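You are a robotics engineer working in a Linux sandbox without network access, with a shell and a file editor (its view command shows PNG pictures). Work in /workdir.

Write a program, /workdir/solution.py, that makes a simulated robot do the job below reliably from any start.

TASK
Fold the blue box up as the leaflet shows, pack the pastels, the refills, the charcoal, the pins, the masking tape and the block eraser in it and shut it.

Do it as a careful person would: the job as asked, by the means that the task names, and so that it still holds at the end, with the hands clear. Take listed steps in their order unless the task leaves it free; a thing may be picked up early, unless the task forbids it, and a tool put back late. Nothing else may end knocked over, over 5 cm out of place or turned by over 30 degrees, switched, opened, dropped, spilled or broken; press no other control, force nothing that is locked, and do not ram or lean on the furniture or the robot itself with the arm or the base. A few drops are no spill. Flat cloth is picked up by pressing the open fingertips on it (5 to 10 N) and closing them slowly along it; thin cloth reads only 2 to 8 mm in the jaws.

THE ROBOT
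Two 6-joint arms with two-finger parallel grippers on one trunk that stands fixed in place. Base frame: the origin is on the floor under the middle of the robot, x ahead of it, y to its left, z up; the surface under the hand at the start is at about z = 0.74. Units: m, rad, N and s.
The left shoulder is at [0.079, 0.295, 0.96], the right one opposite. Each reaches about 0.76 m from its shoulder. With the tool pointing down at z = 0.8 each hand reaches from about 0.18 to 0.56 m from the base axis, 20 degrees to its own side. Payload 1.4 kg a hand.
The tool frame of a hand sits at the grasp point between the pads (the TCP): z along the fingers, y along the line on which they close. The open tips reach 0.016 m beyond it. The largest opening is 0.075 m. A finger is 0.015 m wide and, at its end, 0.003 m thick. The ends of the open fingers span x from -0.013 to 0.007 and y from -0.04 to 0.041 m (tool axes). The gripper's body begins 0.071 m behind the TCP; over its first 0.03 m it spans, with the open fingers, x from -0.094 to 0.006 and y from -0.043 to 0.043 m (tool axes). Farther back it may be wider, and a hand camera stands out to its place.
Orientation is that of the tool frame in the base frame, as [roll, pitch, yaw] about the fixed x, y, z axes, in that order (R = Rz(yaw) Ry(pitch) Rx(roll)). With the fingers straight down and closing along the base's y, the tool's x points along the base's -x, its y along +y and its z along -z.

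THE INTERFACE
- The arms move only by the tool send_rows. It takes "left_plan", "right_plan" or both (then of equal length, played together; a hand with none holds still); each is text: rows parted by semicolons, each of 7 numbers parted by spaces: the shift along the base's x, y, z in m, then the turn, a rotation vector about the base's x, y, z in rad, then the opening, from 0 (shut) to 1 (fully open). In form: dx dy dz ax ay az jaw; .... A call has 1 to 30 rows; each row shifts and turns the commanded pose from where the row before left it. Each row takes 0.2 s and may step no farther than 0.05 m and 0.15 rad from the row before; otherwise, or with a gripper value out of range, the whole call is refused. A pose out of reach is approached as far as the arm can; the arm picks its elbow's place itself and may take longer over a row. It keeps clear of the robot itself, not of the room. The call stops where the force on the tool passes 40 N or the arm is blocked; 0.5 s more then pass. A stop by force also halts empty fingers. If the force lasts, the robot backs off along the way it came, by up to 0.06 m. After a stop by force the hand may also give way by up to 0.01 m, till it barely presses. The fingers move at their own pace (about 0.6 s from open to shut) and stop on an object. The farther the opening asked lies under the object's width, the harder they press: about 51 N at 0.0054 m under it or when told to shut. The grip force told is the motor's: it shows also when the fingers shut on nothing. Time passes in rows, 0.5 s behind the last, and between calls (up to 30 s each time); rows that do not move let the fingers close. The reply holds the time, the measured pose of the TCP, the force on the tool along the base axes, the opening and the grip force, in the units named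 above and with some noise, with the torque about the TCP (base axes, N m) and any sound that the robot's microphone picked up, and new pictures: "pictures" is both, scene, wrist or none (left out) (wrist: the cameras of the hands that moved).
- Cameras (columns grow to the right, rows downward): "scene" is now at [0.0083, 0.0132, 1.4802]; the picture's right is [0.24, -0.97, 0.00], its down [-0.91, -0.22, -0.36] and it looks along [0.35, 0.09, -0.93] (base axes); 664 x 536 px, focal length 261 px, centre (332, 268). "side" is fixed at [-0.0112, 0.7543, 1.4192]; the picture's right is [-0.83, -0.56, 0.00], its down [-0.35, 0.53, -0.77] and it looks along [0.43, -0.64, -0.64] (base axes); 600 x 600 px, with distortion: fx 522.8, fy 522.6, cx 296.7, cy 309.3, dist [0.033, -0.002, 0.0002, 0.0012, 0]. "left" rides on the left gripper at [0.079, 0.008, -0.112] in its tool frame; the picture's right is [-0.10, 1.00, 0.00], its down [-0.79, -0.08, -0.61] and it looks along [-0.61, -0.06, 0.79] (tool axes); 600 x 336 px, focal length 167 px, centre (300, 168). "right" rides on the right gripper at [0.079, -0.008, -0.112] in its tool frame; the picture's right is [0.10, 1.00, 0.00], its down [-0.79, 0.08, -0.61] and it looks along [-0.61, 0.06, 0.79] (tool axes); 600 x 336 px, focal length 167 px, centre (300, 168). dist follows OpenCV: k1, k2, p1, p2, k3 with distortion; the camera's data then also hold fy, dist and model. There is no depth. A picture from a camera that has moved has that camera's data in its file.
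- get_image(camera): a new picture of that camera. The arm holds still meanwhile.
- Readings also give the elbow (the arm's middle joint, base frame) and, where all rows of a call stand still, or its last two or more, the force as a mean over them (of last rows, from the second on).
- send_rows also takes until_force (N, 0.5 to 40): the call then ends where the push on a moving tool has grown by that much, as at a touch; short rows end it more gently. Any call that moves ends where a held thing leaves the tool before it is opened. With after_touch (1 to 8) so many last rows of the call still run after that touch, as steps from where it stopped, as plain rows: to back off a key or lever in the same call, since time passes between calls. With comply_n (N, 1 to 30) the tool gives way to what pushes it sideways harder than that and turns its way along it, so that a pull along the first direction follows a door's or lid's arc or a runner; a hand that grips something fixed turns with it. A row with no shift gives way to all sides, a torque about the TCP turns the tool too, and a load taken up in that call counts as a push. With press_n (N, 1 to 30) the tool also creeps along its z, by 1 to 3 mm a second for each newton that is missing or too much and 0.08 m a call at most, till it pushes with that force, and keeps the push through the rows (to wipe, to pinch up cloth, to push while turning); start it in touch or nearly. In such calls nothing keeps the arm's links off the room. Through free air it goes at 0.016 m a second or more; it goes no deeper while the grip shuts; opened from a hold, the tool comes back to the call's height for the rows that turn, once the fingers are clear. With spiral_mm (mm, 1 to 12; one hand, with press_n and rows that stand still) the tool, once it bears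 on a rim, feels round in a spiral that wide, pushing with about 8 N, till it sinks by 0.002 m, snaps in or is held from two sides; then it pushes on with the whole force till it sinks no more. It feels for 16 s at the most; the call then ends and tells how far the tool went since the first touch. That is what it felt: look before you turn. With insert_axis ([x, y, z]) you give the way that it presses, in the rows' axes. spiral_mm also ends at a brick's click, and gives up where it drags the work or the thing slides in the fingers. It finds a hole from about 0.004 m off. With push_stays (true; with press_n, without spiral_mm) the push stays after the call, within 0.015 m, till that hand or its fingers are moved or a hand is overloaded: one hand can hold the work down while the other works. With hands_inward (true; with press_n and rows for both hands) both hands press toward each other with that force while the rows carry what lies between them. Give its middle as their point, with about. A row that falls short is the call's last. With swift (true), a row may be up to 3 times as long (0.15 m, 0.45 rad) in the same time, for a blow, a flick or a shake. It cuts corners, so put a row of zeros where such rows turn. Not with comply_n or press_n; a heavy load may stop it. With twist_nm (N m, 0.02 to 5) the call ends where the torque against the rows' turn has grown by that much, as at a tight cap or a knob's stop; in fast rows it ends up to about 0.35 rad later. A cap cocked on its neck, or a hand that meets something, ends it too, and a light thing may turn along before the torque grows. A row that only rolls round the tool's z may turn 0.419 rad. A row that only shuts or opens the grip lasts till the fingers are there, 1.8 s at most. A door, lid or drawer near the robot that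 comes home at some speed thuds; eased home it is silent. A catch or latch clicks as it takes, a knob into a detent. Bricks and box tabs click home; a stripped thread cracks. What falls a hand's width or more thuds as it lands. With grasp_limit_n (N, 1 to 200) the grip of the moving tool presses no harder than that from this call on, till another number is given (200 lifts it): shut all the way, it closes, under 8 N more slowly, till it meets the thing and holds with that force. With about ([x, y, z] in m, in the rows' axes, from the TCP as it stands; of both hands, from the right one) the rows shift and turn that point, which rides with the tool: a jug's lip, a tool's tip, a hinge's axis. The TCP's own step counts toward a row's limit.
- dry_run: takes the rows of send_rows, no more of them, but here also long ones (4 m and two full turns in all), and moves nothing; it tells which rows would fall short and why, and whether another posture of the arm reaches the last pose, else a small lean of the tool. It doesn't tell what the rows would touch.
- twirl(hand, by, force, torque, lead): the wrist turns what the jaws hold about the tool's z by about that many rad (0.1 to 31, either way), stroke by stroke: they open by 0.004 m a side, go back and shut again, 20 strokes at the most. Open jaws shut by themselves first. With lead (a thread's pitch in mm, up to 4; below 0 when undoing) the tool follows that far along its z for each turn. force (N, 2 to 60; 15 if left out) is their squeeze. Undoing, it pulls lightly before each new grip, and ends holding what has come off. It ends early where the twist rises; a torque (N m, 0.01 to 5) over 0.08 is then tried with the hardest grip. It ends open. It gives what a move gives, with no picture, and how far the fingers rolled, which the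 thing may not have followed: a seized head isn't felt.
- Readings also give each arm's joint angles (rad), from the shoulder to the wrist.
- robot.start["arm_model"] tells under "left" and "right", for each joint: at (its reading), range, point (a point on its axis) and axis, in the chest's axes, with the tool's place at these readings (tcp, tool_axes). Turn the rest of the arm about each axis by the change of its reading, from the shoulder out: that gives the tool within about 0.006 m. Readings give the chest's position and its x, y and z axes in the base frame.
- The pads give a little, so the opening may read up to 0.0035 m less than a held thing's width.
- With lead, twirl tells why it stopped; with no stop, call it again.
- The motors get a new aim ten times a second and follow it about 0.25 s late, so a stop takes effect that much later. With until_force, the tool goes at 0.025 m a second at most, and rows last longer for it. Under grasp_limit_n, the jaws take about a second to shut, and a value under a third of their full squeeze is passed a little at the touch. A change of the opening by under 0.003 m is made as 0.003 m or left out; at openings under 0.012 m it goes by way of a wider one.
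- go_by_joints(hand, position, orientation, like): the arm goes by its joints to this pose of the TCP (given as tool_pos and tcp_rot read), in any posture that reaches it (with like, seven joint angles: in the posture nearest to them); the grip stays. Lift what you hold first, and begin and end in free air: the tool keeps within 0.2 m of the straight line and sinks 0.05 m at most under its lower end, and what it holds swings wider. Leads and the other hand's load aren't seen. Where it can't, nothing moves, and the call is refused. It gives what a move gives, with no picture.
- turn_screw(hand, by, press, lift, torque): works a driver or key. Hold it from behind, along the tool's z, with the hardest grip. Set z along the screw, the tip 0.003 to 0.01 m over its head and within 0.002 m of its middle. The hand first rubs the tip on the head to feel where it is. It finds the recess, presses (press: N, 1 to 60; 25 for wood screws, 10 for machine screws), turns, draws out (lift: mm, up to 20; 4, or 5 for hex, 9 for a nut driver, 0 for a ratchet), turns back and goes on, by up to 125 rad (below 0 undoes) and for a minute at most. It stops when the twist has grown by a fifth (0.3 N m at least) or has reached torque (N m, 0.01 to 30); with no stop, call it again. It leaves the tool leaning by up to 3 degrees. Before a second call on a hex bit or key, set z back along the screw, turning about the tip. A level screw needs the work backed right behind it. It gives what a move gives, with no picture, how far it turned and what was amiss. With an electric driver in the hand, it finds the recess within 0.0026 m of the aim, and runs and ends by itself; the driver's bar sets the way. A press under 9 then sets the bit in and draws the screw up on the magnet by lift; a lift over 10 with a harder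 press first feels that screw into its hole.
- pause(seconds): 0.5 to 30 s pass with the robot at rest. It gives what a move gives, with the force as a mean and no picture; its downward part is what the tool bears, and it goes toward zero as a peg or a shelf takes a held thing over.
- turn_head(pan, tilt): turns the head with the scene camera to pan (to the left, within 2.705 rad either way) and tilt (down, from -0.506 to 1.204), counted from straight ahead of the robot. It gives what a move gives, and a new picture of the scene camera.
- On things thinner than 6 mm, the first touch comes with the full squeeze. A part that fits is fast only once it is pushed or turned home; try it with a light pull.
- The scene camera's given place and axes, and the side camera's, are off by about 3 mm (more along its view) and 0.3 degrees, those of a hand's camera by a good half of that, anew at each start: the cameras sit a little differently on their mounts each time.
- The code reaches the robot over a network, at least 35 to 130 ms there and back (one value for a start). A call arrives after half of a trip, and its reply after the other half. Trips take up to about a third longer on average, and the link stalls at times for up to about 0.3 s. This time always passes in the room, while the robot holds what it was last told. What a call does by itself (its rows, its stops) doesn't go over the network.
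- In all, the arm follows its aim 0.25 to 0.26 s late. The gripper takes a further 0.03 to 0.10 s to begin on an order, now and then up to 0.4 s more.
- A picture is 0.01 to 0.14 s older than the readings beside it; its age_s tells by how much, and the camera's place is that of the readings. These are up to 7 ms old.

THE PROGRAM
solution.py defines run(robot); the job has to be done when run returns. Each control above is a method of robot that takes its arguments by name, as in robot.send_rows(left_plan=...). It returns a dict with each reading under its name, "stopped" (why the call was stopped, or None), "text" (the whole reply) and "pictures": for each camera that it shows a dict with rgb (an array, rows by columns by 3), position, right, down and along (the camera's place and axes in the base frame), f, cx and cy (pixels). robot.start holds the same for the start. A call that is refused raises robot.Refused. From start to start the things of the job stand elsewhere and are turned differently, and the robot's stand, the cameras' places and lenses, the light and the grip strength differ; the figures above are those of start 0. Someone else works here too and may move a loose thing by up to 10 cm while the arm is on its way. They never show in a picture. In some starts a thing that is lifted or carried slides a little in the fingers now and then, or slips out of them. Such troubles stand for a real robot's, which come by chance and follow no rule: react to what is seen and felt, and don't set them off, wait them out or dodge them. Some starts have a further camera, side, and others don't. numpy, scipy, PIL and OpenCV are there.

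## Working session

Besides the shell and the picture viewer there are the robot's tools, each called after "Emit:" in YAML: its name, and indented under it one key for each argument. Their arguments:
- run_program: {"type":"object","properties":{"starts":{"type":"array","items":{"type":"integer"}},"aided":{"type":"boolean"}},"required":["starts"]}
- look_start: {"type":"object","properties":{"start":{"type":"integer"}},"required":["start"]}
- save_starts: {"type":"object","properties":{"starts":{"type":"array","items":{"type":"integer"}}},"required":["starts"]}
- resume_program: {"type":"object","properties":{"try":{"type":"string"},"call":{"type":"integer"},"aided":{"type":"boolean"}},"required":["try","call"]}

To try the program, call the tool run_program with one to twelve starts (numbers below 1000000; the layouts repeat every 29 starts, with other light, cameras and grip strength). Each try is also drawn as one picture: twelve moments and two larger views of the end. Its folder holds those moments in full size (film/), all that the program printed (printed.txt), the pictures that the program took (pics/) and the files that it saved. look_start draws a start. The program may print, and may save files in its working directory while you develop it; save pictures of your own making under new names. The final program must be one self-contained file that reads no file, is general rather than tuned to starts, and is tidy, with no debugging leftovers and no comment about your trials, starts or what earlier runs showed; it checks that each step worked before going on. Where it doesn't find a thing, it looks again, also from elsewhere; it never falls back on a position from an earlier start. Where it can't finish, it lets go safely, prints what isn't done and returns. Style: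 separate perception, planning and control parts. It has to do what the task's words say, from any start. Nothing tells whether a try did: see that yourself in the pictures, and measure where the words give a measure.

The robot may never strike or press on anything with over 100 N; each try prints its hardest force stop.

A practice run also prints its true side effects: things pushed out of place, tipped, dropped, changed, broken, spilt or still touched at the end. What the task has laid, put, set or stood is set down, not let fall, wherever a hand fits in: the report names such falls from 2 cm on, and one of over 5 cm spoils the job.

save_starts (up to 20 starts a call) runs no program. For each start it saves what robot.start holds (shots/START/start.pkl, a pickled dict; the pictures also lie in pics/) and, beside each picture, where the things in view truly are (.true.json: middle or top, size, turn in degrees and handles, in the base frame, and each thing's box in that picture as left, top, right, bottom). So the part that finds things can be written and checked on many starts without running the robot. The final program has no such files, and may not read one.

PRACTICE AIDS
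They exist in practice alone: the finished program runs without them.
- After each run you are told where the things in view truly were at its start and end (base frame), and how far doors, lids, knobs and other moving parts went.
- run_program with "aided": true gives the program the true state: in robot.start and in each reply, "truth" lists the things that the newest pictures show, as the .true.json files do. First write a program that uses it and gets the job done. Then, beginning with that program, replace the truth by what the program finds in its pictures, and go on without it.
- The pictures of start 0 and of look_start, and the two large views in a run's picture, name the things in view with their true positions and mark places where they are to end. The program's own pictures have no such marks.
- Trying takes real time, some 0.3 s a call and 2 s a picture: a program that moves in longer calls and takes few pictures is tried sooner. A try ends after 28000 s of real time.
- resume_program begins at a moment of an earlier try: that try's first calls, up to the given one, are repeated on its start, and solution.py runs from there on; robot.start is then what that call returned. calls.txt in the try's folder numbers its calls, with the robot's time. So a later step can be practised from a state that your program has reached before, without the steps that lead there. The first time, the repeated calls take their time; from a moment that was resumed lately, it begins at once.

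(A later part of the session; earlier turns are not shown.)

Emit:
run_program:
  starts: [100,101,102,103,104,105,106,107]
  aided: true

```text
start 100: the program ran to its end; ended at 568 s after 269 calls; force stops 0; side effects: none; picture: runs/093_start100/film.png
truly, at the start (base frame, m): blue box middle [0.424, -0.102, 0.741], turned -13.0 degrees; pastels middle [0.472, 0.266, 0.753], turned 94.0 degrees; blue box inside top [0.424, -0.1, 0.743], turned -13.0 degrees; refills middle [0.271, -0.377, 0.753], turned -87.0 degrees; charcoal middle [0.387, 0.266, 0.753], turned 84.0 degrees; pins middle [0.356, -0.379, 0.753], turned -97.0 degrees; masking tape middle [0.302, 0.265, 0.754], turned 93.0 degrees; block eraser middle [0.441, -0.381, 0.753], turned -88.0 degrees; blue box left back ear middle [0.329, 0.019, 0.741], turned to 0.0 degrees (shut 90.0, open 0.0); blue box left lid wing middle [0.36, 0.111, 0.741], turned to 0.0 degrees (shut 90.0, open 0.0); blue box left front ear middle [0.285, -0.173, 0.741], turned to -0.0 degrees (shut 90.0, open 0.0); blue box inner wall middle [0.39, -0.249, 0.741], turned to 0.0 degrees (shut 90.0, open 0.0); blue box wall top middle [0.396, -0.224, 0.741], turned to -0.0 degrees (shut 90.0, open 0.0); blue box front wall middle [0.402, -0.197, 0.741], turned to -0.0 degrees (shut 90.0, open 0.0); blue box left side middle [0.307, -0.075, 0.741], turned to 0.0 degrees (shut 90.0, open 0.0); cork pad middle [0.356, -0.379, 0.742], turned -91.0 degrees
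truly, at the end (base frame, m): blue box middle [0.353, -0.073, 0.742], turned -1.0 degrees; pastels middle [0.474, 0.28, 0.753], turned 93.0 degrees; blue box inside top [0.353, -0.071, 0.743], turned -1.0 degrees; refills middle [0.271, -0.377, 0.753], turned -87.0 degrees; charcoal middle [0.389, 0.281, 0.753], turned 83.0 degrees; pins middle [0.356, -0.379, 0.753], turned -97.0 degrees; masking tape middle [0.304, 0.281, 0.754], turned 92.0 degrees; block eraser middle [0.441, -0.381, 0.753], turned -88.0 degrees; cork pad middle [0.356, -0.379, 0.742], turned -91.0 degrees; felt pad middle [0.389, 0.283, 0.742], turned 89.0 degrees; blue box inner wall middle [0.35, -0.222, 0.751], turned to 24.4 degrees (shut 90.0, open 0.0); blue box lid flap middle [0.358, 0.205, 0.742], turned to 0.3 degrees (shut 90.0, open 0.0); blue box wall top middle [0.35, -0.198, 0.742], turned to -0.5 degrees (shut 90.0, open 0.0); blue box left front ear middle [0.274, -0.145, 0.773], turned to 83.4 degrees (shut 90.0, open 0.0); rocker button middle [0.53, -0.53, 0.748], turned -90.0 degrees; blue box front wall middle [0.351, -0.171, 0.742], turned to 0.1 degrees (shut 90.0, open 0.0)
truly, parts that move: blue box left back ear turns from 90 (shut) to 0 (open) degrees: 0 at the start, 0 to 39.5 on the way, 16.1 at the end; blue box left lid wing turns from 90 (shut) to 0 (open) degrees: 0 at the start, 0 to 0.3 on the way, 0.3 at the end; blue box left front ear turns from 90 (shut) to 0 (open) degrees: -0 at the start, -0 to 145.2 on the way, 83.4 at the end; blue box inner wall turns from 90 (shut) to 0 (open) degrees: 0 at the start, 0 to 54.9 on the way, 24.4 at the end; blue box wall top turns from 90 (shut) to 0 (open) degrees: -0 at the start, -0.5 to 8.3 on the way, -0.5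 at the end; blue box front wall turns from 90 (shut) to 0 (open) degrees: -0 at the start, -0.3 to 0.3 on the way, 0.1 at the end; blue box left side turns from 90 (shut) to 0 (open) degrees: 0 at the start, 0 to 123.1 on the way, 70.4 at the end; blue box lid turns from 90 (shut) to 0 (open) degrees: 0 at the start, -0.1 to 3.3 on the way, 0.1 at the end
| 0@12 pi:16/12 sw:120/70 | 1@44 pi:13 pi:24 sw:82 sw:83 | 2@121 pi:12 pi:22/25 | 3@143 tu:83 | 4@162 tu:84 | 5@182 [Trouble right hand out of reach, approached as far as the arm can] tu:0 [Trouble right hand out of reach, approached as far as the arm can] tu:0/16 [Trouble right hand out of reach, approached as far as the arm can] tu:0/16 [Trouble right hand out of reach, approached as far as the arm can] tu:0/16 [Trouble right hand out of reach, approached as far as the arm can] tu:0/16 FAILED t=568 cpu=22

start 101: the program ran to its end; ended at 1680 s after 824 calls; force stops 3, the hardest at 60 N; side effects: none; picture: runs/093_start101/film.png
truly, at the start (base frame, m): blue box middle [0.481, 0.011, 0.741], turned 3.0 degrees; pastels middle [0.65, 0.409, 0.753], turned 94.0 degrees; blue box inside top [0.481, 0.013, 0.743], turned 3.0 degrees; refills middle [0.379, -0.25, 0.753], turned -91.0 degrees; charcoal middle [0.565, 0.409, 0.753], turned 84.0 degrees; pins middle [0.464, -0.258, 0.753], turned -101.0 degrees; masking tape middle [0.48, 0.41, 0.754], turned 93.0 degrees; block eraser middle [0.549, -0.266, 0.753], turned -92.0 degrees; blue box left lid wing middle [0.361, 0.198, 0.741], turned to 0.0 degrees (shut 90.0, open 0.0); blue box lid middle [0.47, 0.201, 0.741], turned to 0.0 degrees (shut 90.0, open 0.0); blue box left back ear middle [0.356, 0.101, 0.741], turned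 to 0.0 degrees (shut 90.0, open 0.0); blue box lid flap middle [0.466, 0.289, 0.741], turned to 0.0 degrees (shut 90.0, open 0.0); blue box back wall middle [0.476, 0.108, 0.741], turned to -0.0 degrees (shut 90.0, open 0.0); blue box left side middle [0.361, 0.004, 0.741], turned to 0.0 degrees (shut 90.0, open 0.0); blue box right lid wing middle [0.58, 0.21, 0.741], turned to 0.0 degrees (shut 90.0, open 0.0); blue box right back ear middle [0.596, 0.115, 0.741], turned to 0.0 degrees (shut 90.0, open 0.0)
truly, at the end (base frame, m): blue box middle [0.397, -0.084, 0.741], turned 3.0 degrees; pastels middle [0.349, -0.065, 0.751], turned -177.0 degrees; blue box inside top [0.397, -0.083, 0.743], turned 3.0 degrees; refills middle [0.451, -0.099, 0.751], turned 6.0 degrees; charcoal middle [0.357, -0.117, 0.751], turned -177.0 degrees; pins middle [0.452, -0.061, 0.751], turned -98.0 degrees; masking tape middle [0.41, -0.048, 0.752], turned 95.0 degrees; block eraser middle [0.439, -0.126, 0.751], turned 9.0 degrees; blue box left front ear middle [0.333, -0.159, 0.766], turned to 89.6 degrees (shut 90.0, open 0.0); cork pad middle [0.464, -0.258, 0.742], turned -95.0 degrees; blue box wall top middle [0.4, -0.155, 0.789], turned to 77.1 degrees (shut 90.0, open 0.0); blue box lid flap middle [0.4, -0.147, 0.786], turned to 91.0 degrees (shut 90.0, open 0.0); blue box front wall middle [0.4, -0.159, 0.765], turned to 89.5 degrees (shut 90.0, open 0.0); felt pad middle [0.565, 0.409, 0.742], turned 90.0 degrees; blue box inner wall middle [0.4, -0.152, 0.767], turned to 101.8 degrees (shut 90.0, open 0.0); blue box left lid wing middle [0.305, -0.086, 0.779], turned to 91.2 degrees (shut 90.0, open 0.0)
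truly, parts that move: blue box left lid wing turns from 90 (shut) to 0 (open) degrees: 0 at the start, 0 to 156.8 on the way, 91.2 at the end; blue box lid turns from 90 (shut) to 0 (open) degrees: 0 at the start, -0.6 to 86.6 on the way, 86.4 at the end; blue box left back ear turns from 90 (shut) to 0 (open) degrees: 0 at the start, -23.1 to 156.3 on the way, 89.3 at the end; blue box lid flap turns from 90 (shut) to 0 (open) degrees: 0 at the start, 0 to 143.3 on the way, 91 at the end; blue box back wall turns from 90 (shut) to 0 (open) degrees: -0 at the start, -0.9 to 90.6 on the way, 86.7 at the end; blue box left side turns from 90 (shut) to 0 (open) degrees: 0 at the start, 0 to 146.4 on the way, 88.7 at the end; blue box right lid wing turns from 90 (shut) to 0 (open) degrees: 0 at the start, 0 to 161 on the way, 93.8 at the end; blue box right back ear turns from 90 (shut) to 0 (open) degrees: 0 at the start, -18.2 to 152.7 on the way, 89.3 at the end
| 0@12 pi:13 pi:27 sw:81 sw:86 | 1@118 [Trouble stopped in row 10 (left hand): the force on the tool passed ] pi:12 [Trouble stopped in row 10 (left hand): the force on the tool passed ] pi:22 sw:81 sw:86 | 2@201 pi:21/12 | 3@221 tu:84 | 4@242 tu:84 | 5@262 tu:89 | 6@283 tu:88 | 7@304 pi:17 pi:19/23 [Trouble stopped in row 3 (left hand): the force on the tool passed i] cr:1,6/2,14/23 pi:17/28 cr:44,56/48,20/28 tu:57/52,10/50,103/64 cr:43,53,15 tu:90,79,98 | 8@463 pi:19 sw:74 | 9@498 pi:14 sw:91 | 10@544 pi:17 sw:95 | 11@578 pas:+3-3 y0 | 12@598 ref:+4-1 y1 | 13@620 cha:+4-3 y0 | 14@640 pin:-4-2 y0 | 15@658 mas:+1+2 y0 | 16@677 blo:+1+2 y2 | 17@697 <l:91 | 18@700 <l:95 | 19@702 blo:-1+2 y1 | 20@722 li:13,-0 li:1/15,23/-0 li:16,2 pu:37/40,4/0 | 21@792 cl:85,88 | END@823 t=1680 cpu=120

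start 102: the program ran to its end; ended at 1536 s after 754 calls; force stops 1, the hardest at 41 N; side effects: none; picture: runs/093_start102/film.png
truly, at the start (base frame, m): blue box middle [0.461, -0.035, 0.741], turned 5.0 degrees; pastels middle [0.296, 0.383, 0.753], turned -89.0 degrees; blue box inside top [0.461, -0.033, 0.743], turned 5.0 degrees; refills middle [0.513, -0.319, 0.753], turned -76.0 degrees; charcoal middle [0.381, 0.378, 0.753], turned -99.0 degrees; pins middle [0.597, -0.304, 0.753], turned -86.0 degrees; masking tape middle [0.466, 0.373, 0.754], turned -90.0 degrees; block eraser middle [0.681, -0.289, 0.753], turned -77.0 degrees; blue box left lid wing middle [0.334, 0.147, 0.741], turned to 0.0 degrees (shut 90.0, open 0.0); blue box lid middle [0.443, 0.155, 0.741], turned to 0.0 degrees (shut 90.0, open 0.0); blue box lid flap middle [0.435, 0.242, 0.741], turned to 0.0 degrees (shut 90.0, open 0.0); blue box left back ear middle [0.333, 0.051, 0.741], turned to 0.0 degrees (shut 90.0, open 0.0); blue box back wall middle [0.452, 0.063, 0.741], turned to -0.0 degrees (shut 90.0, open 0.0); blue box right lid wing middle [0.552, 0.168, 0.741], turned to 0.0 degrees (shut 90.0, open 0.0); felt pad middle [0.381, 0.378, 0.742], turned -93.0 degrees; blue box left side middle [0.342, -0.046, 0.741], turned to 0.0 degrees (shut 90.0, open 0.0)
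truly, at the end (base frame, m): blue box middle [0.381, -0.094, 0.741], turned 7.0 degrees; pastels middle [0.33, -0.077, 0.751], turned 7.0 degrees; blue box inside top [0.381, -0.092, 0.743], turned 7.0 degrees; refills middle [0.418, -0.105, 0.751], turned 7.0 degrees; charcoal middle [0.339, -0.132, 0.751], turned 7.0 degrees; pins middle [0.441, -0.068, 0.751], turned -18.0 degrees; masking tape middle [0.394, -0.059, 0.752], turned -84.0 degrees; block eraser middle [0.43, -0.13, 0.751], turned 5.0 degrees; felt pad middle [0.381, 0.378, 0.742], turned -93.0 degrees; blue box left front ear middle [0.323, -0.173, 0.765], turned to 89.6 degrees (shut 90.0, open 0.0); blue box wall top middle [0.39, -0.165, 0.789], turned to 81.0 degrees (shut 90.0, open 0.0); blue box front wall middle [0.39, -0.168, 0.765], turned to 89.5 degrees (shut 90.0, open 0.0); blue box inner wall middle [0.39, -0.161, 0.766], turned to 98.0 degrees (shut 90.0, open 0.0); blue box lid flap middle [0.389, -0.156, 0.763], turned to 84.6 degrees (shut 90.0, open 0.0); rocker button middle [0.58, -0.43, 0.748], turned -90.0 degrees; square button middle [0.58, -0.485, 0.748], turned -90.0 degrees
truly, parts that move: blue box left lid wing turns from 90 (shut) to 0 (open) degrees: 0 at the start, 0 to 155.1 on the way, 90.1 at the end; blue box lid turns from 90 (shut) to 0 (open) degrees: 0 at the start, -0.5 to 95.4 on the way, 95.1 at the end; blue box lid flap turns from 90 (shut) to 0 (open) degrees: 0 at the start, 0 to 144.7 on the way, 84.6 at the end; blue box left back ear turns from 90 (shut) to 0 (open) degrees: 0 at the start, -27.9 to 156.9 on the way, 89.4 at the end; blue box back wall turns from 90 (shut) to 0 (open) degrees: -0 at the start, -1.6 to 90.6 on the way, 87.6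 at the end; blue box right lid wing turns from 90 (shut) to 0 (open) degrees: 0 at the start, 0 to 161.8 on the way, 94.3 at the end; blue box left side turns from 90 (shut) to 0 (open) degrees: 0 at the start, 0 to 148.4 on the way, 89.7 at the end; blue box left front ear turns from 90 (shut) to 0 (open) degrees: -0 at the start, -27.8 to 145.6 on the way, 89.6 at the end
| 0@12 pi:16 sw:80 sw:88 | 1@84 pi:13 pi:25 sw:81 sw:86 | 2@147 pi:9/3 pi:11/4 pi:21/14 | 3@181 tu:84 | 4@200 tu:85 | 5@219 tu:90 | 6@237 tu:90 | 7@255 pi:20 cr:46,52,24 tu:90,58/80,110/99 | 8@323 pi:20 sw:77 | 9@354 pi:15 sw:90 | 10@400 pi:16 [Trouble left hand out of reach, approached as far as the arm can] sw:70 sw:95 | 11@464 pas:-0-1 y0 | 12@486 ref:+5+2 y2 | 13@507 cha:-0-3 y0 | 14@529 pin:-0-2 y0 | 15@551 mas:+2+1 y0 | 16@572 [Trouble the block eraser is no longer between the fingers] blo:+2+2 y1 | 17@604 <l:91 | 18@607 <l:95 | 19@609 blo:+2-0 y3 | 20@628 li:4/13,13/-0 li:15,1 li:17,0 pu:37,3 | 21@713 cl:97,100/94 [Trouble stopped in row 1 (right hand): the force on the tool passed ] cl:93/88,91/95 | END@753 t=1536 cpu=141

start 103: the program ran to its end; ended at 1504 s after 714 calls; force stops 0; side effects: none; picture: runs/093_start103/film.png
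truly, at the start (base frame, m): blue box middle [0.465, -0.056, 0.741], turned -19.0 degrees; pastels middle [0.431, 0.383, 0.753], turned -84.0 degrees; blue box inside top [0.465, -0.054, 0.743], turned -19.0 degrees; refills middle [0.592, -0.382, 0.753], turned 81.0 degrees; charcoal middle [0.516, 0.386, 0.753], turned -94.0 degrees; pins middle [0.509, -0.364, 0.753], turned 71.0 degrees; masking tape middle [0.601, 0.389, 0.754], turned -85.0 degrees; block eraser middle [0.427, -0.345, 0.753], turned 80.0 degrees; blue box left back ear middle [0.384, 0.076, 0.741], turned to 0.0 degrees (shut 90.0, open 0.0); blue box left lid wing middle [0.425, 0.163, 0.741], turned to 0.0 degrees (shut 90.0, open 0.0); blue box left front ear middle [0.319, -0.11, 0.741], turned to -0.0 degrees (shut 90.0, open 0.0); blue box left side middle [0.351, -0.016, 0.741], turned to 0.0 degrees (shut 90.0, open 0.0); blue box wall top middle [0.424, -0.173, 0.741], turned to -0.0 degrees (shut 90.0, open 0.0); blue box inner wall middle [0.415, -0.198, 0.741], turned to 0.0 degrees (shut 90.0, open 0.0); blue box front wall middle [0.433, -0.148, 0.741], turned to -0.0 degrees (shut 90.0, open 0.0); blue box back wall middle [0.497, 0.037, 0.741], turned to -0.0 degrees (shut 90.0, open 0.0)
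truly, at the end (base frame, m): blue box middle [0.375, -0.086, 0.741], turned -2.0 degrees; pastels middle [0.329, -0.059, 0.751], turned 0.0 degrees; blue box inside top [0.375, -0.085, 0.743], turned -2.0 degrees; refills middle [0.416, -0.103, 0.751], turned 176.0 degrees; charcoal middle [0.332, -0.113, 0.751], turned -2.0 degrees; pins middle [0.434, -0.062, 0.751], turned 70.0 degrees; masking tape middle [0.392, -0.05, 0.752], turned -87.0 degrees; block eraser middle [0.417, -0.126, 0.751], turned -3.0 degrees; felt pad middle [0.516, 0.386, 0.742], turned -88.0 degrees; blue box left front ear middle [0.305, -0.155, 0.765], turned to 89.6 degrees (shut 90.0, open 0.0); cork pad middle [0.509, -0.363, 0.742], turned 77.0 degrees; blue box wall top middle [0.373, -0.157, 0.789], turned to 76.3 degrees (shut 90.0, open 0.0); blue box front wall middle [0.372, -0.16, 0.765], turned to 89.6 degrees (shut 90.0, open 0.0); blue box inner wall middle [0.373, -0.153, 0.767], turned to 102.6 degrees (shut 90.0, open 0.0); blue box lid flap middle [0.373, -0.149, 0.767], turned to 86.3 degrees (shut 90.0, open 0.0); blue box right front ear middle [0.44, -0.159, 0.765], turned to 89.6 degrees (shut 90.0, open 0.0)
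truly, parts that move: blue box left back ear turns from 90 (shut) to 0 (open) degrees: 0 at the start, -26.3 to 156.8 on the way, 89.4 at the end; blue box left lid wing turns from 90 (shut) to 0 (open) degrees: 0 at the start, 0 to 154.5 on the way, 89.7 at the end; blue box left front ear turns from 90 (shut) to 0 (open) degrees: -0 at the start, -25.9 to 144.9 on the way, 89.6 at the end; blue box left side turns from 90 (shut) to 0 (open) degrees: 0 at the start, 0 to 147.5 on the way, 88.8 at the end; blue box wall top turns from 90 (shut) to 0 (open) degrees: -0 at the start, -6.5 to 97.1 on the way, 76.3 at the end; blue box inner wall turns from 90 (shut) to 0 (open) degrees: 0 at the start, 0 to 111.5 on the way, 102.6 at the end; blue box front wall turns from 90 (shut) to 0 (open) degrees: -0 at the start, -0.2 to 90.5 on the way, 89.6 at the end; blue box back wall turns from 90 (shut) to 0 (open) degrees: -0 at the start, -0.5 to 90.6 on the way, 87.4 at the end
| 0@12 pi:18 sw:82 sw:89 | 1@96 pi:16 sw:69 sw:85 | 2@153 pi:23/12 | 3@164 tu:82 | 4@184 tu:84 | 5@203 tu:91 | 6@221 tu:90 | 7@248 pi:19 cr:43,37/51,44/26 tu:90,95/80,81/99 | 8@314 pi:21 sw:77 | 9@347 pi:13 pi:27 sw:90 | 10@413 pi:19 sw:92 | 11@450 pas:+3-1 y2 | 12@471 ref:+3-2 y1 | 13@491 cha:+5-3 y1 | 14@511 pin:-2-1 y0 | 15@531 mas:+2+1 y0 | 16@550 blo:+1+2 y0 | 17@569 <l:89 | 18@572 <l:92 | 19@574 | 20@576 li:4/13,14/-0 li:10,-1 li:14,3 li:17,-0 pu:39,1 | 21@687 cl:97,86/93 | END@713 t=1504 cpu=169

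start 104: the program ran to its end; ended at 1664 s after 760 calls; force stops 3, the hardest at 45 N; side effects: none; picture: runs/093_start104/film.png
truly, at the start (base frame, m): blue box middle [0.427, -0.032, 0.741], turned -19.0 degrees; pastels middle [0.414, 0.355, 0.753], turned -94.0 degrees; blue box inside top [0.427, -0.031, 0.743], turned -19.0 degrees; refills middle [0.405, -0.332, 0.753], turned 138.0 degrees; charcoal middle [0.499, 0.342, 0.753], turned -104.0 degrees; pins middle [0.343, -0.391, 0.753], turned 127.0 degrees; masking tape middle [0.583, 0.33, 0.754], turned -95.0 degrees; block eraser middle [0.281, -0.45, 0.753], turned 137.0 degrees; blue box inner wall middle [0.378, -0.175, 0.741], turned to 0.0 degrees (shut 90.0, open 0.0); blue box wall top middle [0.386, -0.15, 0.741], turned to -0.0 degrees (shut 90.0, open 0.0); blue box front wall middle [0.395, -0.125, 0.741], turned to -0.0 degrees (shut 90.0, open 0.0); blue box left front ear middle [0.281, -0.088, 0.741], turned to -0.0 degrees (shut 90.0, open 0.0); blue box right front ear middle [0.508, -0.166, 0.741], turned to -0.0 degrees (shut 90.0, open 0.0); blue box left side middle [0.313, 0.006, 0.741], turned to 0.0 degrees (shut 90.0, open 0.0); blue box right side middle [0.54, -0.071, 0.741], turned to 0.0 degrees (shut 90.0, open 0.0); cork pad middle [0.343, -0.391, 0.742], turned 133.0 degrees
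truly, at the end (base frame, m): blue box middle [0.396, -0.137, 0.741], turned -10.0 degrees; pastels middle [0.349, -0.154, 0.751], turned -13.0 degrees; blue box inside top [0.397, -0.136, 0.743], turned -10.0 degrees; refills middle [0.42, -0.206, 0.751], turned 172.0 degrees; charcoal middle [0.347, -0.188, 0.751], turned 167.0 degrees; pins middle [0.448, -0.179, 0.751], turned 123.0 degrees; masking tape middle [0.407, -0.173, 0.752], turned 20.0 degrees; block eraser middle [0.44, -0.208, 0.77], turned -12.0 degrees; cork pad middle [0.346, -0.396, 0.742], turned 136.0 degrees; blue box wall top middle [0.377, -0.249, 0.771], turned to 53.0 degrees (shut 90.0, open 0.0); blue box inner wall middle [0.38, -0.23, 0.785], turned to 65.2 degrees (shut 90.0, open 0.0); blue box left front ear middle [0.316, -0.198, 0.766], turned to 83.9 degrees (shut 90.0, open 0.0); blue box front wall middle [0.38, -0.23, 0.755], turned to 33.3 degrees (shut 90.0, open 0.0); felt pad middle [0.499, 0.343, 0.742], turned -98.0 degrees; rocker button middle [0.53, -0.48, 0.748], turned -90.0 degrees; blue box right front ear middle [0.452, -0.222, 0.768], turned to 83.3 degrees (shut 90.0, open 0.0)
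truly, parts that move: blue box inner wall turns from 90 (shut) to 0 (open) degrees: 0 at the start, 0 to 111.3 on the way, 65.2 at the end; blue box wall top turns from 90 (shut) to 0 (open) degrees: -0 at the start, -7.8 to 103.7 on the way, 53 at the end; blue box front wall turns from 90 (shut) to 0 (open) degrees: -0 at the start, -0.3 to 90.5 on the way, 33.3 at the end; blue box left front ear turns from 90 (shut) to 0 (open) degrees: -0 at the start, -28.4 to 145.3 on the way, 83.9 at the end; blue box right front ear turns from 90 (shut) to 0 (open) degrees: -0 at the start, -14.6 to 146.2 on the way, 83.3 at the end; blue box left side turns from 90 (shut) to 0 (open) degrees: 0 at the start, 0 to 148.7 on the way, 88 at the end; blue box right side turns from 90 (shut) to 0 (open) degrees: 0 at the start, 0 to 143.1 on the way, 84.6 at the end; blue box left lid wing turns from 90 (shut) to 0 (open) degrees: 0 at the start, 0 to 156.8 on the way, 91.4 at the end
| 0@12 pi:13 pi:24 sw:82 sw:90 | 1@77 pi:15 sw:83/78 sw:87/84 | 2@138 pi:18/14 | 3@150 tu:84 | 4@170 tu:85 | 5@189 tu:90 | 6@208 tu:89 | 7@225 pi:21 cr:43,55,28 tu:95/90,87/70,3/108 pr:92 pr:94/90 pr:94/90 | 8@320 pi:18 sw:77 | 9@353 pi:17 sw:92 | 10@391 pi:17 sw:90 | 11@428 pas:+4-2 y0 | 12@447 ref:-3+0 y0 | 13@466 cha:+1-2 y2 | 14@486 pin:-1+0 y0 | 15@506 mas:+4-0 y0 | 16@526 [Trouble stopped in row 3 (right hand): the force on the tool passed ] [Trouble stopped in row 6 (right hand): the force on the tool passed ] [Trouble stopped in row 5 (right hand): the force on the tool passed ] [Lost the box is not where it was] [Lost the box is not where it was] [Slipped stopped in row 4 (right hand): the held thing left the tool;] [Lost the box is not where it was] [Lost the box is not where it was] blo:-1+8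 y4 [Trouble no hand gets at the block eraser] [Trouble a finger has landed on something] [Trouble a finger has landed on something] FAILED t=1664 cpu=140

start 105: the program ran to its end; ended at 1730 s after 790 calls; force stops 1, the hardest at 40 N; side effects: none; picture: runs/093_start105/film.png
truly, at the start (base frame, m): blue box middle [0.495, -0.001, 0.741], turned 18.0 degrees; pastels middle [0.379, 0.394, 0.753], turned -85.0 degrees; blue box inside top [0.495, 0.001, 0.743], turned 18.0 degrees; refills middle [0.408, -0.298, 0.753], turned -77.0 degrees; charcoal middle [0.464, 0.396, 0.753], turned -95.0 degrees; pins middle [0.492, -0.285, 0.753], turned -87.0 degrees; masking tape middle [0.549, 0.398, 0.754], turned -86.0 degrees; block eraser middle [0.576, -0.273, 0.753], turned -78.0 degrees; blue box left front ear middle [0.412, -0.133, 0.741], turned to -0.0 degrees (shut 90.0, open 0.0); blue box left side middle [0.381, -0.038, 0.741], turned to 0.0 degrees (shut 90.0, open 0.0); blue box left lid wing middle [0.331, 0.149, 0.741], turned to 0.0 degrees (shut 90.0, open 0.0); blue box left back ear middle [0.351, 0.055, 0.741], turned to 0.0 degrees (shut 90.0, open 0.0); blue box lid middle [0.437, 0.18, 0.741], turned to 0.0 degrees (shut 90.0, open 0.0); blue box front wall middle [0.526, -0.094, 0.741], turned to -0.0 degrees (shut 90.0, open 0.0); blue box lid flap middle [0.409, 0.264, 0.741], turned to 0.0 degrees (shut 90.0, open 0.0); blue box back wall middle [0.465, 0.092, 0.741], turned to -0.0 degrees (shut 90.0, open 0.0)
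truly, at the end (base frame, m): blue box middle [0.385, -0.105, 0.741], turned 3.0 degrees; pastels middle [0.336, -0.083, 0.751], turned 4.0 degrees; blue box inside top [0.385, -0.104, 0.743], turned 3.0 degrees; refills middle [0.429, -0.119, 0.751], turned 4.0 degrees; charcoal middle [0.345, -0.137, 0.751], turned 4.0 degrees; pins middle [0.442, -0.077, 0.751], turned -84.0 degrees; masking tape middle [0.396, -0.068, 0.752], turned -83.0 degrees; block eraser middle [0.429, -0.147, 0.751], turned 3.0 degrees; felt pad middle [0.464, 0.396, 0.742], turned -89.0 degrees; blue box left front ear middle [0.322, -0.18, 0.765], turned to 89.6 degrees (shut 90.0, open 0.0); blue box wall top middle [0.389, -0.176, 0.789], turned to 79.1 degrees (shut 90.0, open 0.0); blue box front wall middle [0.389, -0.18, 0.765], turned to 89.5 degrees (shut 90.0, open 0.0); cork pad middle [0.493, -0.288, 0.742], turned -80.0 degrees; blue box inner wall middle [0.389, -0.172, 0.767], turned to 99.8 degrees (shut 90.0, open 0.0); blue box lid flap middle [0.389, -0.168, 0.765], turned to 85.3 degrees (shut 90.0, open 0.0); blue box left side middle [0.288, -0.111, 0.765], turned to 89.5 degrees (shut 90.0, open 0.0)
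truly, parts that move: blue box left front ear turns from 90 (shut) to 0 (open) degrees: -0 at the start, -22.1 to 145.2 on the way, 89.6 at the end; blue box left side turns from 90 (shut) to 0 (open) degrees: 0 at the start, 0 to 146.1 on the way, 89.5 at the end; blue box left lid wing turns from 90 (shut) to 0 (open) degrees: 0 at the start, 0 to 153.6 on the way, 89.3 at the end; blue box left back ear turns from 90 (shut) to 0 (open) degrees: 0 at the start, -22.4 to 156.6 on the way, 90 at the end; blue box lid turns from 90 (shut) to 0 (open) degrees: 0 at the start, -0.5 to 94.4 on the way, 94.4 at the end; blue box front wall turns from 90 (shut) to 0 (open) degrees: -0 at the start, -0.3 to 91.1 on the way, 89.5 at the end; blue box lid flap turns from 90 (shut) to 0 (open) degrees: 0 at the start, 0 to 140.9 on the way, 85.3 at the end; blue box back wall turns from 90 (shut) to 0 (open) degrees: -0 at the start, -5.3 to 90.6 on the way, 87.5 at the end
| 0@12 pi:20 sw:83 | 1@86 [Trouble stopped in row 10 (right hand): the force on the tool passed] pi:15 sw:80 sw:86 | 2@148 pi:17/8 pi:23/16 | 3@173 tu:84 | 4@193 tu:85 | 5@214 tu:90 | 6@235 tu:89 | 7@265 pi:23 cr:49,57/52,14/21 tu:58/52,23/52,88/64 cr:41,52,23 tu:91,81/75,38/104 pr:90 | 8@414 pi:21 sw:74 | 9@448 pi:20 sw:91 | 10@493 pi:19 [Lost the box is not where it was] sw:23 sw:91 | 11@551 pas:+0-1 y0 | 12@578 ref:+2+1 y0 | 13@597 [Trouble the charcoal is no longer between the fingers] cha:+2-1 y0 | 14@624 pin:-3-1 y0 | 15@642 mas:-2+1 y0 | 16@661 blo:+0+1 y0 | 17@681 <l:90 | 18@684 <l:91 | 19@686 | 20@688 li:9/13,8/-0 li:15,1 li:17,-1 pu:40,-1 | 21@762 cl:94,88/94 | END@789 t=1730 cpu=156

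start 106: the program ran to its end; ended at 1504 s after 734 calls; force stops 0; side effects: none; picture: runs/093_start106/film.png
truly, at the start (base frame, m): blue box middle [0.486, 0.036, 0.741], turned 4.0 degrees; pastels middle [0.467, 0.422, 0.753], turned -89.0 degrees; blue box inside top [0.486, 0.037, 0.743], turned 4.0 degrees; refills middle [0.438, -0.275, 0.753], turned -70.0 degrees; charcoal middle [0.552, 0.418, 0.753], turned -99.0 degrees; pins middle [0.519, -0.251, 0.753], turned -80.0 degrees; masking tape middle [0.637, 0.414, 0.754], turned -90.0 degrees; block eraser middle [0.601, -0.227, 0.753], turned -71.0 degrees; cork pad middle [0.519, -0.251, 0.742], turned -74.0 degrees; blue box lid flap middle [0.467, 0.313, 0.741], turned to 0.0 degrees (shut 90.0, open 0.0); blue box left lid wing middle [0.364, 0.221, 0.741], turned to 0.0 degrees (shut 90.0, open 0.0); felt pad middle [0.552, 0.418, 0.742], turned -93.0 degrees; square button middle [0.63, -0.435, 0.748], turned -90.0 degrees; rocker button middle [0.63, -0.38, 0.748], turned -90.0 degrees; handset back shell middle [0.603, -0.59, 0.75], turned -90.0 degrees; blue box left front ear middle [0.373, -0.072, 0.741], turned to -0.0 degrees (shut 90.0, open 0.0)
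truly, at the end (base frame, m): blue box middle [0.42, -0.095, 0.741], turned 14.0 degrees; pastels middle [0.368, -0.081, 0.751], turned 15.0 degrees; blue box inside top [0.419, -0.093, 0.743], turned 14.0 degrees; charcoal middle [0.39, -0.133, 0.751], turned 14.0 degrees; pins middle [0.475, -0.059, 0.751], turned -63.0 degrees; masking tape middle [0.426, -0.056, 0.752], turned -76.0 degrees; block eraser middle [0.474, -0.125, 0.751], turned -166.0 degrees; blue box left front ear middle [0.371, -0.18, 0.765], turned to 89.6 degrees (shut 90.0, open 0.0); felt pad middle [0.552, 0.418, 0.742], turned -93.0 degrees; blue box wall top middle [0.437, -0.164, 0.789], turned to 77.9 degrees (shut 90.0, open 0.0); blue box front wall middle [0.438, -0.167, 0.765], turned to 89.5 degrees (shut 90.0, open 0.0); blue box left side middle [0.326, -0.118, 0.765], turned to 89.6 degrees (shut 90.0, open 0.0); blue box inner wall middle [0.436, -0.16, 0.767], turned to 101.1 degrees (shut 90.0, open 0.0); blue box left lid wing middle [0.329, -0.113, 0.769], turned to 88.5 degrees (shut 90.0, open 0.0); blue box lid flap middle [0.435, -0.156, 0.766], turned to 85.8 degrees (shut 90.0, open 0.0); cork pad middle [0.522, -0.256, 0.742], turned -72.0 degrees
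truly, parts that move: blue box lid flap turns from 90 (shut) to 0 (open) degrees: 0 at the start, 0 to 148.7 on the way, 85.8 at the end; blue box left lid wing turns from 90 (shut) to 0 (open) degrees: 0 at the start, 0 to 152.7 on the way, 88.5 at the end; blue box left front ear turns from 90 (shut) to 0 (open) degrees: -0 at the start, -23.9 to 145.2 on the way, 89.6 at the end; blue box lid turns from 90 (shut) to 0 (open) degrees: 0 at the start, -0.5 to 93.9 on the way, 93.9 at the end; blue box left back ear turns from 90 (shut) to 0 (open) degrees: 0 at the start, -24.3 to 156.4 on the way, 89.4 at the end; blue box front wall turns from 90 (shut) to 0 (open) degrees: -0 at the start, -0.3 to 90.5 on the way, 89.5 at the end; blue box wall top turns from 90 (shut) to 0 (open) degrees: -0 at the start, -5.9 to 98.2 on the way, 77.9 at the end; blue box inner wall turns from 90 (shut) to 0 (open) degrees: 0 at the start, 0 to 111 on the way, 101.1 at the end
| 0@12 pi:20 sw:81 sw:87 | 1@99 pi:12 pi:20 sw:81 sw:87 | 2@169 pi:14/7 pi:27/20 | 3@203 tu:84 | 4@223 tu:85 | 5@243 tu:91 | 6@262 tu:89 | 7@280 cr:43,53/50,22/26 tu:90,100/80,45/99 | 8@333 pi:17 sw:77 | 9@364 pi:21 sw:89 | 10@411 pi:19 sw:92 | 11@446 pas:+3-0 y1 | 12@466 ref:-0-1 y1 | 13@485 cha:+6-1 y1 | 14@507 pin:+3-3 y0 | 15@526 mas:+3-0 y0 | 16@545 blo:+2-5 y1 | 17@563 <l:90 | 18@569 <l:92 | 19@572 [Trouble no hand gets at the block eraser] blo:+5-3 y3 | 20@593 li:13,-0 li:12/15,4/-0 li:14,3/-0 li:15,3 li:15,4/-0 pu:36/41,7/0 | 21@705 cl:94,86/94 | END@733 t=1504 cpu=120

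start 107: the program ran to its end; ended at 1504 s after 703 calls; force stops 0; side effects: none; picture: runs/093_start107/film.png
truly, at the start (base frame, m): blue box middle [0.469, 0.044, 0.741], turned -13.0 degrees; pastels middle [0.45, 0.408, 0.753], turned 104.0 degrees; blue box inside top [0.47, 0.046, 0.743], turned -13.0 degrees; refills middle [0.43, -0.321, 0.753], turned 77.0 degrees; charcoal middle [0.366, 0.394, 0.753], turned 94.0 degrees; pins middle [0.349, -0.295, 0.753], turned 67.0 degrees; masking tape middle [0.282, 0.38, 0.754], turned 103.0 degrees; block eraser middle [0.267, -0.27, 0.753], turned 76.0 degrees; blue box left front ear middle [0.33, -0.027, 0.741], turned to -0.0 degrees (shut 90.0, open 0.0); blue box inner wall middle [0.436, -0.103, 0.741], turned to 0.0 degrees (shut 90.0, open 0.0); blue box wall top middle [0.442, -0.077, 0.741], turned to -0.0 degrees (shut 90.0, open 0.0); blue box front wall middle [0.448, -0.051, 0.741], turned to -0.0 degrees (shut 90.0, open 0.0); cork pad middle [0.349, -0.295, 0.742], turned 73.0 degrees; blue box left side middle [0.352, 0.07, 0.741], turned to 0.0 degrees (shut 90.0, open 0.0); blue box left back ear middle [0.373, 0.165, 0.741], turned to 0.0 degrees (shut 90.0, open 0.0); blue box left lid wing middle [0.404, 0.257, 0.741], turned to 0.0 degrees (shut 90.0, open 0.0)
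truly, at the end (base frame, m): blue box middle [0.378, -0.062, 0.741], turned 2.0 degrees; pastels middle [0.33, -0.039, 0.751], turned 2.0 degrees; blue box inside top [0.378, -0.06, 0.743], turned 2.0 degrees; refills middle [0.421, -0.077, 0.751], turned 2.0 degrees; charcoal middle [0.345, -0.089, 0.751], turned 1.0 degrees; pins middle [0.435, -0.034, 0.751], turned 69.0 degrees; masking tape middle [0.392, -0.024, 0.752], turned 73.0 degrees; block eraser middle [0.423, -0.105, 0.751], turned -179.0 degrees; felt pad middle [0.366, 0.394, 0.742], turned 100.0 degrees; cork pad middle [0.349, -0.295, 0.742], turned 73.0 degrees; rocker button middle [0.53, -0.43, 0.748], turned -90.0 degrees; blue box left front ear middle [0.313, -0.135, 0.765], turned to 89.6 degrees (shut 90.0, open 0.0); blue box wall top middle [0.381, -0.133, 0.789], turned to 80.6 degrees (shut 90.0, open 0.0); handset back shell middle [0.503, -0.64, 0.75], turned -90.0 degrees; blue box front wall middle [0.381, -0.136, 0.765], turned to 89.5 degrees (shut 90.0, open 0.0); blue box inner wall middle [0.381, -0.129, 0.767], turned to 98.4 degrees (shut 90.0, open 0.0)
truly, parts that move: blue box left front ear turns from 90 (shut) to 0 (open) degrees: -0 at the start, -26.3 to 146 on the way, 89.6 at the end; blue box inner wall turns from 90 (shut) to 0 (open) degrees: 0 at the start, 0 to 111 on the way, 98.4 at the end; blue box wall top turns from 90 (shut) to 0 (open) degrees: -0 at the start, -5 to 104.6 on the way, 80.6 at the end; blue box front wall turns from 90 (shut) to 0 (open) degrees: -0 at the start, -0.2 to 90.5 on the way, 89.5 at the end; blue box left side turns from 90 (shut) to 0 (open) degrees: 0 at the start, 0 to 147.6 on the way, 88.9 at the end; blue box left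 back ear turns from 90 (shut) to 0 (open) degrees: 0 at the start, -26.7 to 157 on the way, 89.5 at the end; blue box left lid wing turns from 90 (shut) to 0 (open) degrees: 0 at the start, 0 to 155.4 on the way, 90.3 at the end; blue box lid flap turns from 90 (shut) to 0 (open) degrees: 0 at the start, 0 to 146.3 on the way, 86.6 at the end
| 0@12 pi:17 sw:81 sw:90 | 1@87 pi:10 pi:19 sw:83 sw:87 | 2@154 pi:21/12 | 3@177 tu:85 | 4@196 tu:84 | 5@218 tu:91 | 6@237 tu:90 | 7@266 pi:22 cr:44/37,7/58,73/28 tu:90,80,92/99 | 8@330 pi:16 sw:77 | 9@361 pi:11 pi:22 sw:90 | 10@409 pi:16 sw:92 | 11@447 pas:+1-1 y1 | 12@466 ref:+2+0 y2 | 13@486 cha:+9+2 y1 | 14@506 pin:-2-0 y0 | 15@526 mas:+2+2 y0 | 16@548 blo:+1+3 y2 | 17@567 <l:90 | 18@570 <l:93 | 19@572 | 20@580 li:8/13,9/-0 li:13,2 li:14,1 li:16,-0 pu:40,0 | 21@675 cl:91,89/93 | END@702 t=1504 cpu=125
```

```bash
cd /workdir; ls; ls src d2; wc -l src/*; ls runs | tail -20
```

```text
__pycache__
d2
dev
pics
runs
shots
solution.py
src
src_bak_080
start0
tmp
d2:
all.sh
drag.py
ed.py
f.sh
guard.py
hooks.py
it.py
it2.py
mk.sh
mock.py
off.py
pin.py
pin.sh
sag.py
tr.sh
wp.py

src:
a_geometry.py
b_models.py
c_perception.py
d_items.py
e_planning.py
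f_control.py
g_workcell.py
h_skills.py
k_job.py
   110 src/a_geometry.py
   279 src/b_models.py
   586 src/c_perception.py
    99 src/d_items.py
   912 src/e_planning.py
   171 src/f_control.py
   271 src/g_workcell.py
   306 src/h_skills.py
   152 src/k_job.py
  2886 total
088_start74
089_start69
089_start70
089_start71
089_start74
089_start75
089_start76
089_start77
089_start78
090_start77
091_start70
092_start77
093_start100
093_start101
093_start102
093_start103
093_start104
093_start105
093_start106
093_start107
```

```bash
cd /workdir; cat src/k_job.py
```

```text
# ======================================================================================
# The job
# ======================================================================================

def attempt(cell, ranges, skill, *arguments):
    """Try a skill; then, with the hands off, see how the creases that it moves have come to rest."""
    ran_through = True
    try:
        skill(cell, *arguments)
        cell.unhold()
    except Trouble as trouble:
        ran_through = False
        cell.let_go()
        if isinstance(trouble, Lost):
            cell.find_box(ranges)
    try:
        cell.measure(ranges)
    except Trouble:
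        cell.let_go()
    return ran_through


def lift_panel(cell, name, enough=14):
    for _ in range(12):
        if cell.box.angles[name] >= enough:
            return True
        attempt(cell, {name: (0, 48, 8)}, pinch_up, name)
    return cell.box.angles[name] >= 0.75 * enough


def raise_panel(cell, name, peak, seconds, wanted, enough):
    """Bend a panel so far that it comes to rest at about the wanted angle."""
    for _ in range(6):
        if not lift_panel(cell, name):
            return False
        attempt(cell, {name: (0, 110, 10)}, sweep_over, name, peak, seconds)
        angle = cell.box.angles[name]
        if angle >= enough:
            return True
        if angle > wanted - 25:
            peak = min(peak + min((wanted - angle) / 0.6, 7), 166)
    return cell.box.angles[name] >= enough - 6


def fold_wing(cell, name):
    """A wing that leans outward would land on the side wall."""
    if cell.box.angles[name] > 60:
        attempt(cell, {name: (50, 110, 10)}, lambda cell: None)
    return cell.box.angles[name] >= 86 or raise_panel(cell, name, 154, 5, 91, 87)


def fold_ear(cell, name, peak, wanted, enough):
    for _ in range(5):
        attempt(cell, {name: (-10, 110, 10)}, turn_ear, name, peak)
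        angle = cell.box.angles[name]
        if angle >= enough:
            return True
        if angle > wanted - 25:
            peak = min(peak + (wanted - angle) / 0.6, 170)
    return angle >= enough - 4


def lock_front_wall(cell):
    ranges = dict(zip(STRIP, [(0, 90, 15), (9, 81, 36), (8, 98, 18)]))
    for _ in range(5):
        if not is_raised(strip_angles(cell)):
            lift_panel(cell, "inner", 17)
        if attempt(cell, ranges, crack_strip):
            attempt(cell, ranges, tuck_strip)
        if is_locked(cell.box.angles):
            break
    else:
        return False
    cell.belief.expect_angles(dict(zip(STRIP, (89.5, 80, 99))), 1)
    for offset in (0, -45, 45):
        if cell.rig.clicks < 2:
            attempt(cell, {"front": (30, 90, 15)}, press_wall_top, offset)
    return is_locked(cell.box.angles)


def pack(cell, item):
    """Put an item in its slot.  One that lies in the box, but askew, is taken up again a few times."""
    sightings = []
    for _ in range(12):
        try:
            if item not in cell.packed and not cell.find_items(item):
                continue
            spot = cell.spots[item]
            if is_inside(spot) and (is_stowed(item, spot) or sum(map(is_inside, sightings)) >= 3):
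                return True
            sure = any(max(offset(item, spot, earlier)) < 8 for earlier in sightings)
            sightings.append(spot)
            stow(cell, item, sure)
        except Trouble as trouble:
            cell.let_go()
            cell.note(item, None)
            if isinstance(trouble, Lost):
                cell.find_box()
    return False


def check_contents(cell):
    """Look the packed box over, and set right what is missing or in the way of the lid."""
    for item in cell.look_inside():
        cell.note(item, None)
    return all(pack(cell, item) for item in ITEMS if item not in cell.packed or not is_clear(item, cell.packed[item]))


def raise_back_wall(cell):
    ranges = {"back": (0, 60, 10), "lid": (0, 30, 15)}
    for _ in range(6):
        attempt(cell, ranges, lift_lid if cell.box.angles["back"] < 15 else push_lid_up)
        if cell.box.angles["back"] >= 33:
            return True
    return False


def shut_box(cell):
    ranges = {"back": (30, 90, 15), "lid": (0, 96, 12)}
    for _ in range(5):
        attempt(cell, ranges, close_lid)
        if cell.box.angles["back"] + cell.box.angles["lid"] > 172 and cell.belief.doubt("lid") < 6:
            return True
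    return False


STEPS = [
    *((f"raise the {side} side wall", raise_panel, side, 149, 5, 87, 83) for side in SIDES),
    ("lift the inner wall", lift_panel, "inner", 17),
    *((f"turn in the {side} front ear", fold_ear, f"{side} front ear", 146, 84, 74) for side in SIDES),
    *((f"turn in the {side} back ear", fold_ear, f"{side} back ear", 157, 91, 87) for side in SIDES),
    ("lock the front wall", lock_front_wall),
    ("fold the lid flap", raise_panel, "flap", 136, 0, 66, 56),
    *((f"fold the {side} lid wing", fold_wing, f"{side} wing") for side in SIDES),
    *((f"pack the {item.name}", pack, item) for item in ITEMS),
    *((f"check the {side} lid wing", fold_wing, f"{side} wing") for side in SIDES),
    ("check the contents", check_contents),
    ("raise the back wall", raise_back_wall),
    ("shut the lid", shut_box)]


def run(robot):
    cell, left = Workcell(robot), list(STEPS)
    try:
        cell.get_ready()
        while left and left[0][1](cell, *left[0][2:]):
            del left[0]
        cell.park(*HANDS)
    except (Trouble, Unfinished) as reason:
        print("Stopped:", reason)
        cell.let_go()
    print("Not done: " + "; ".join(step[0] for step in left) if left else "The box is packed and shut.")
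```

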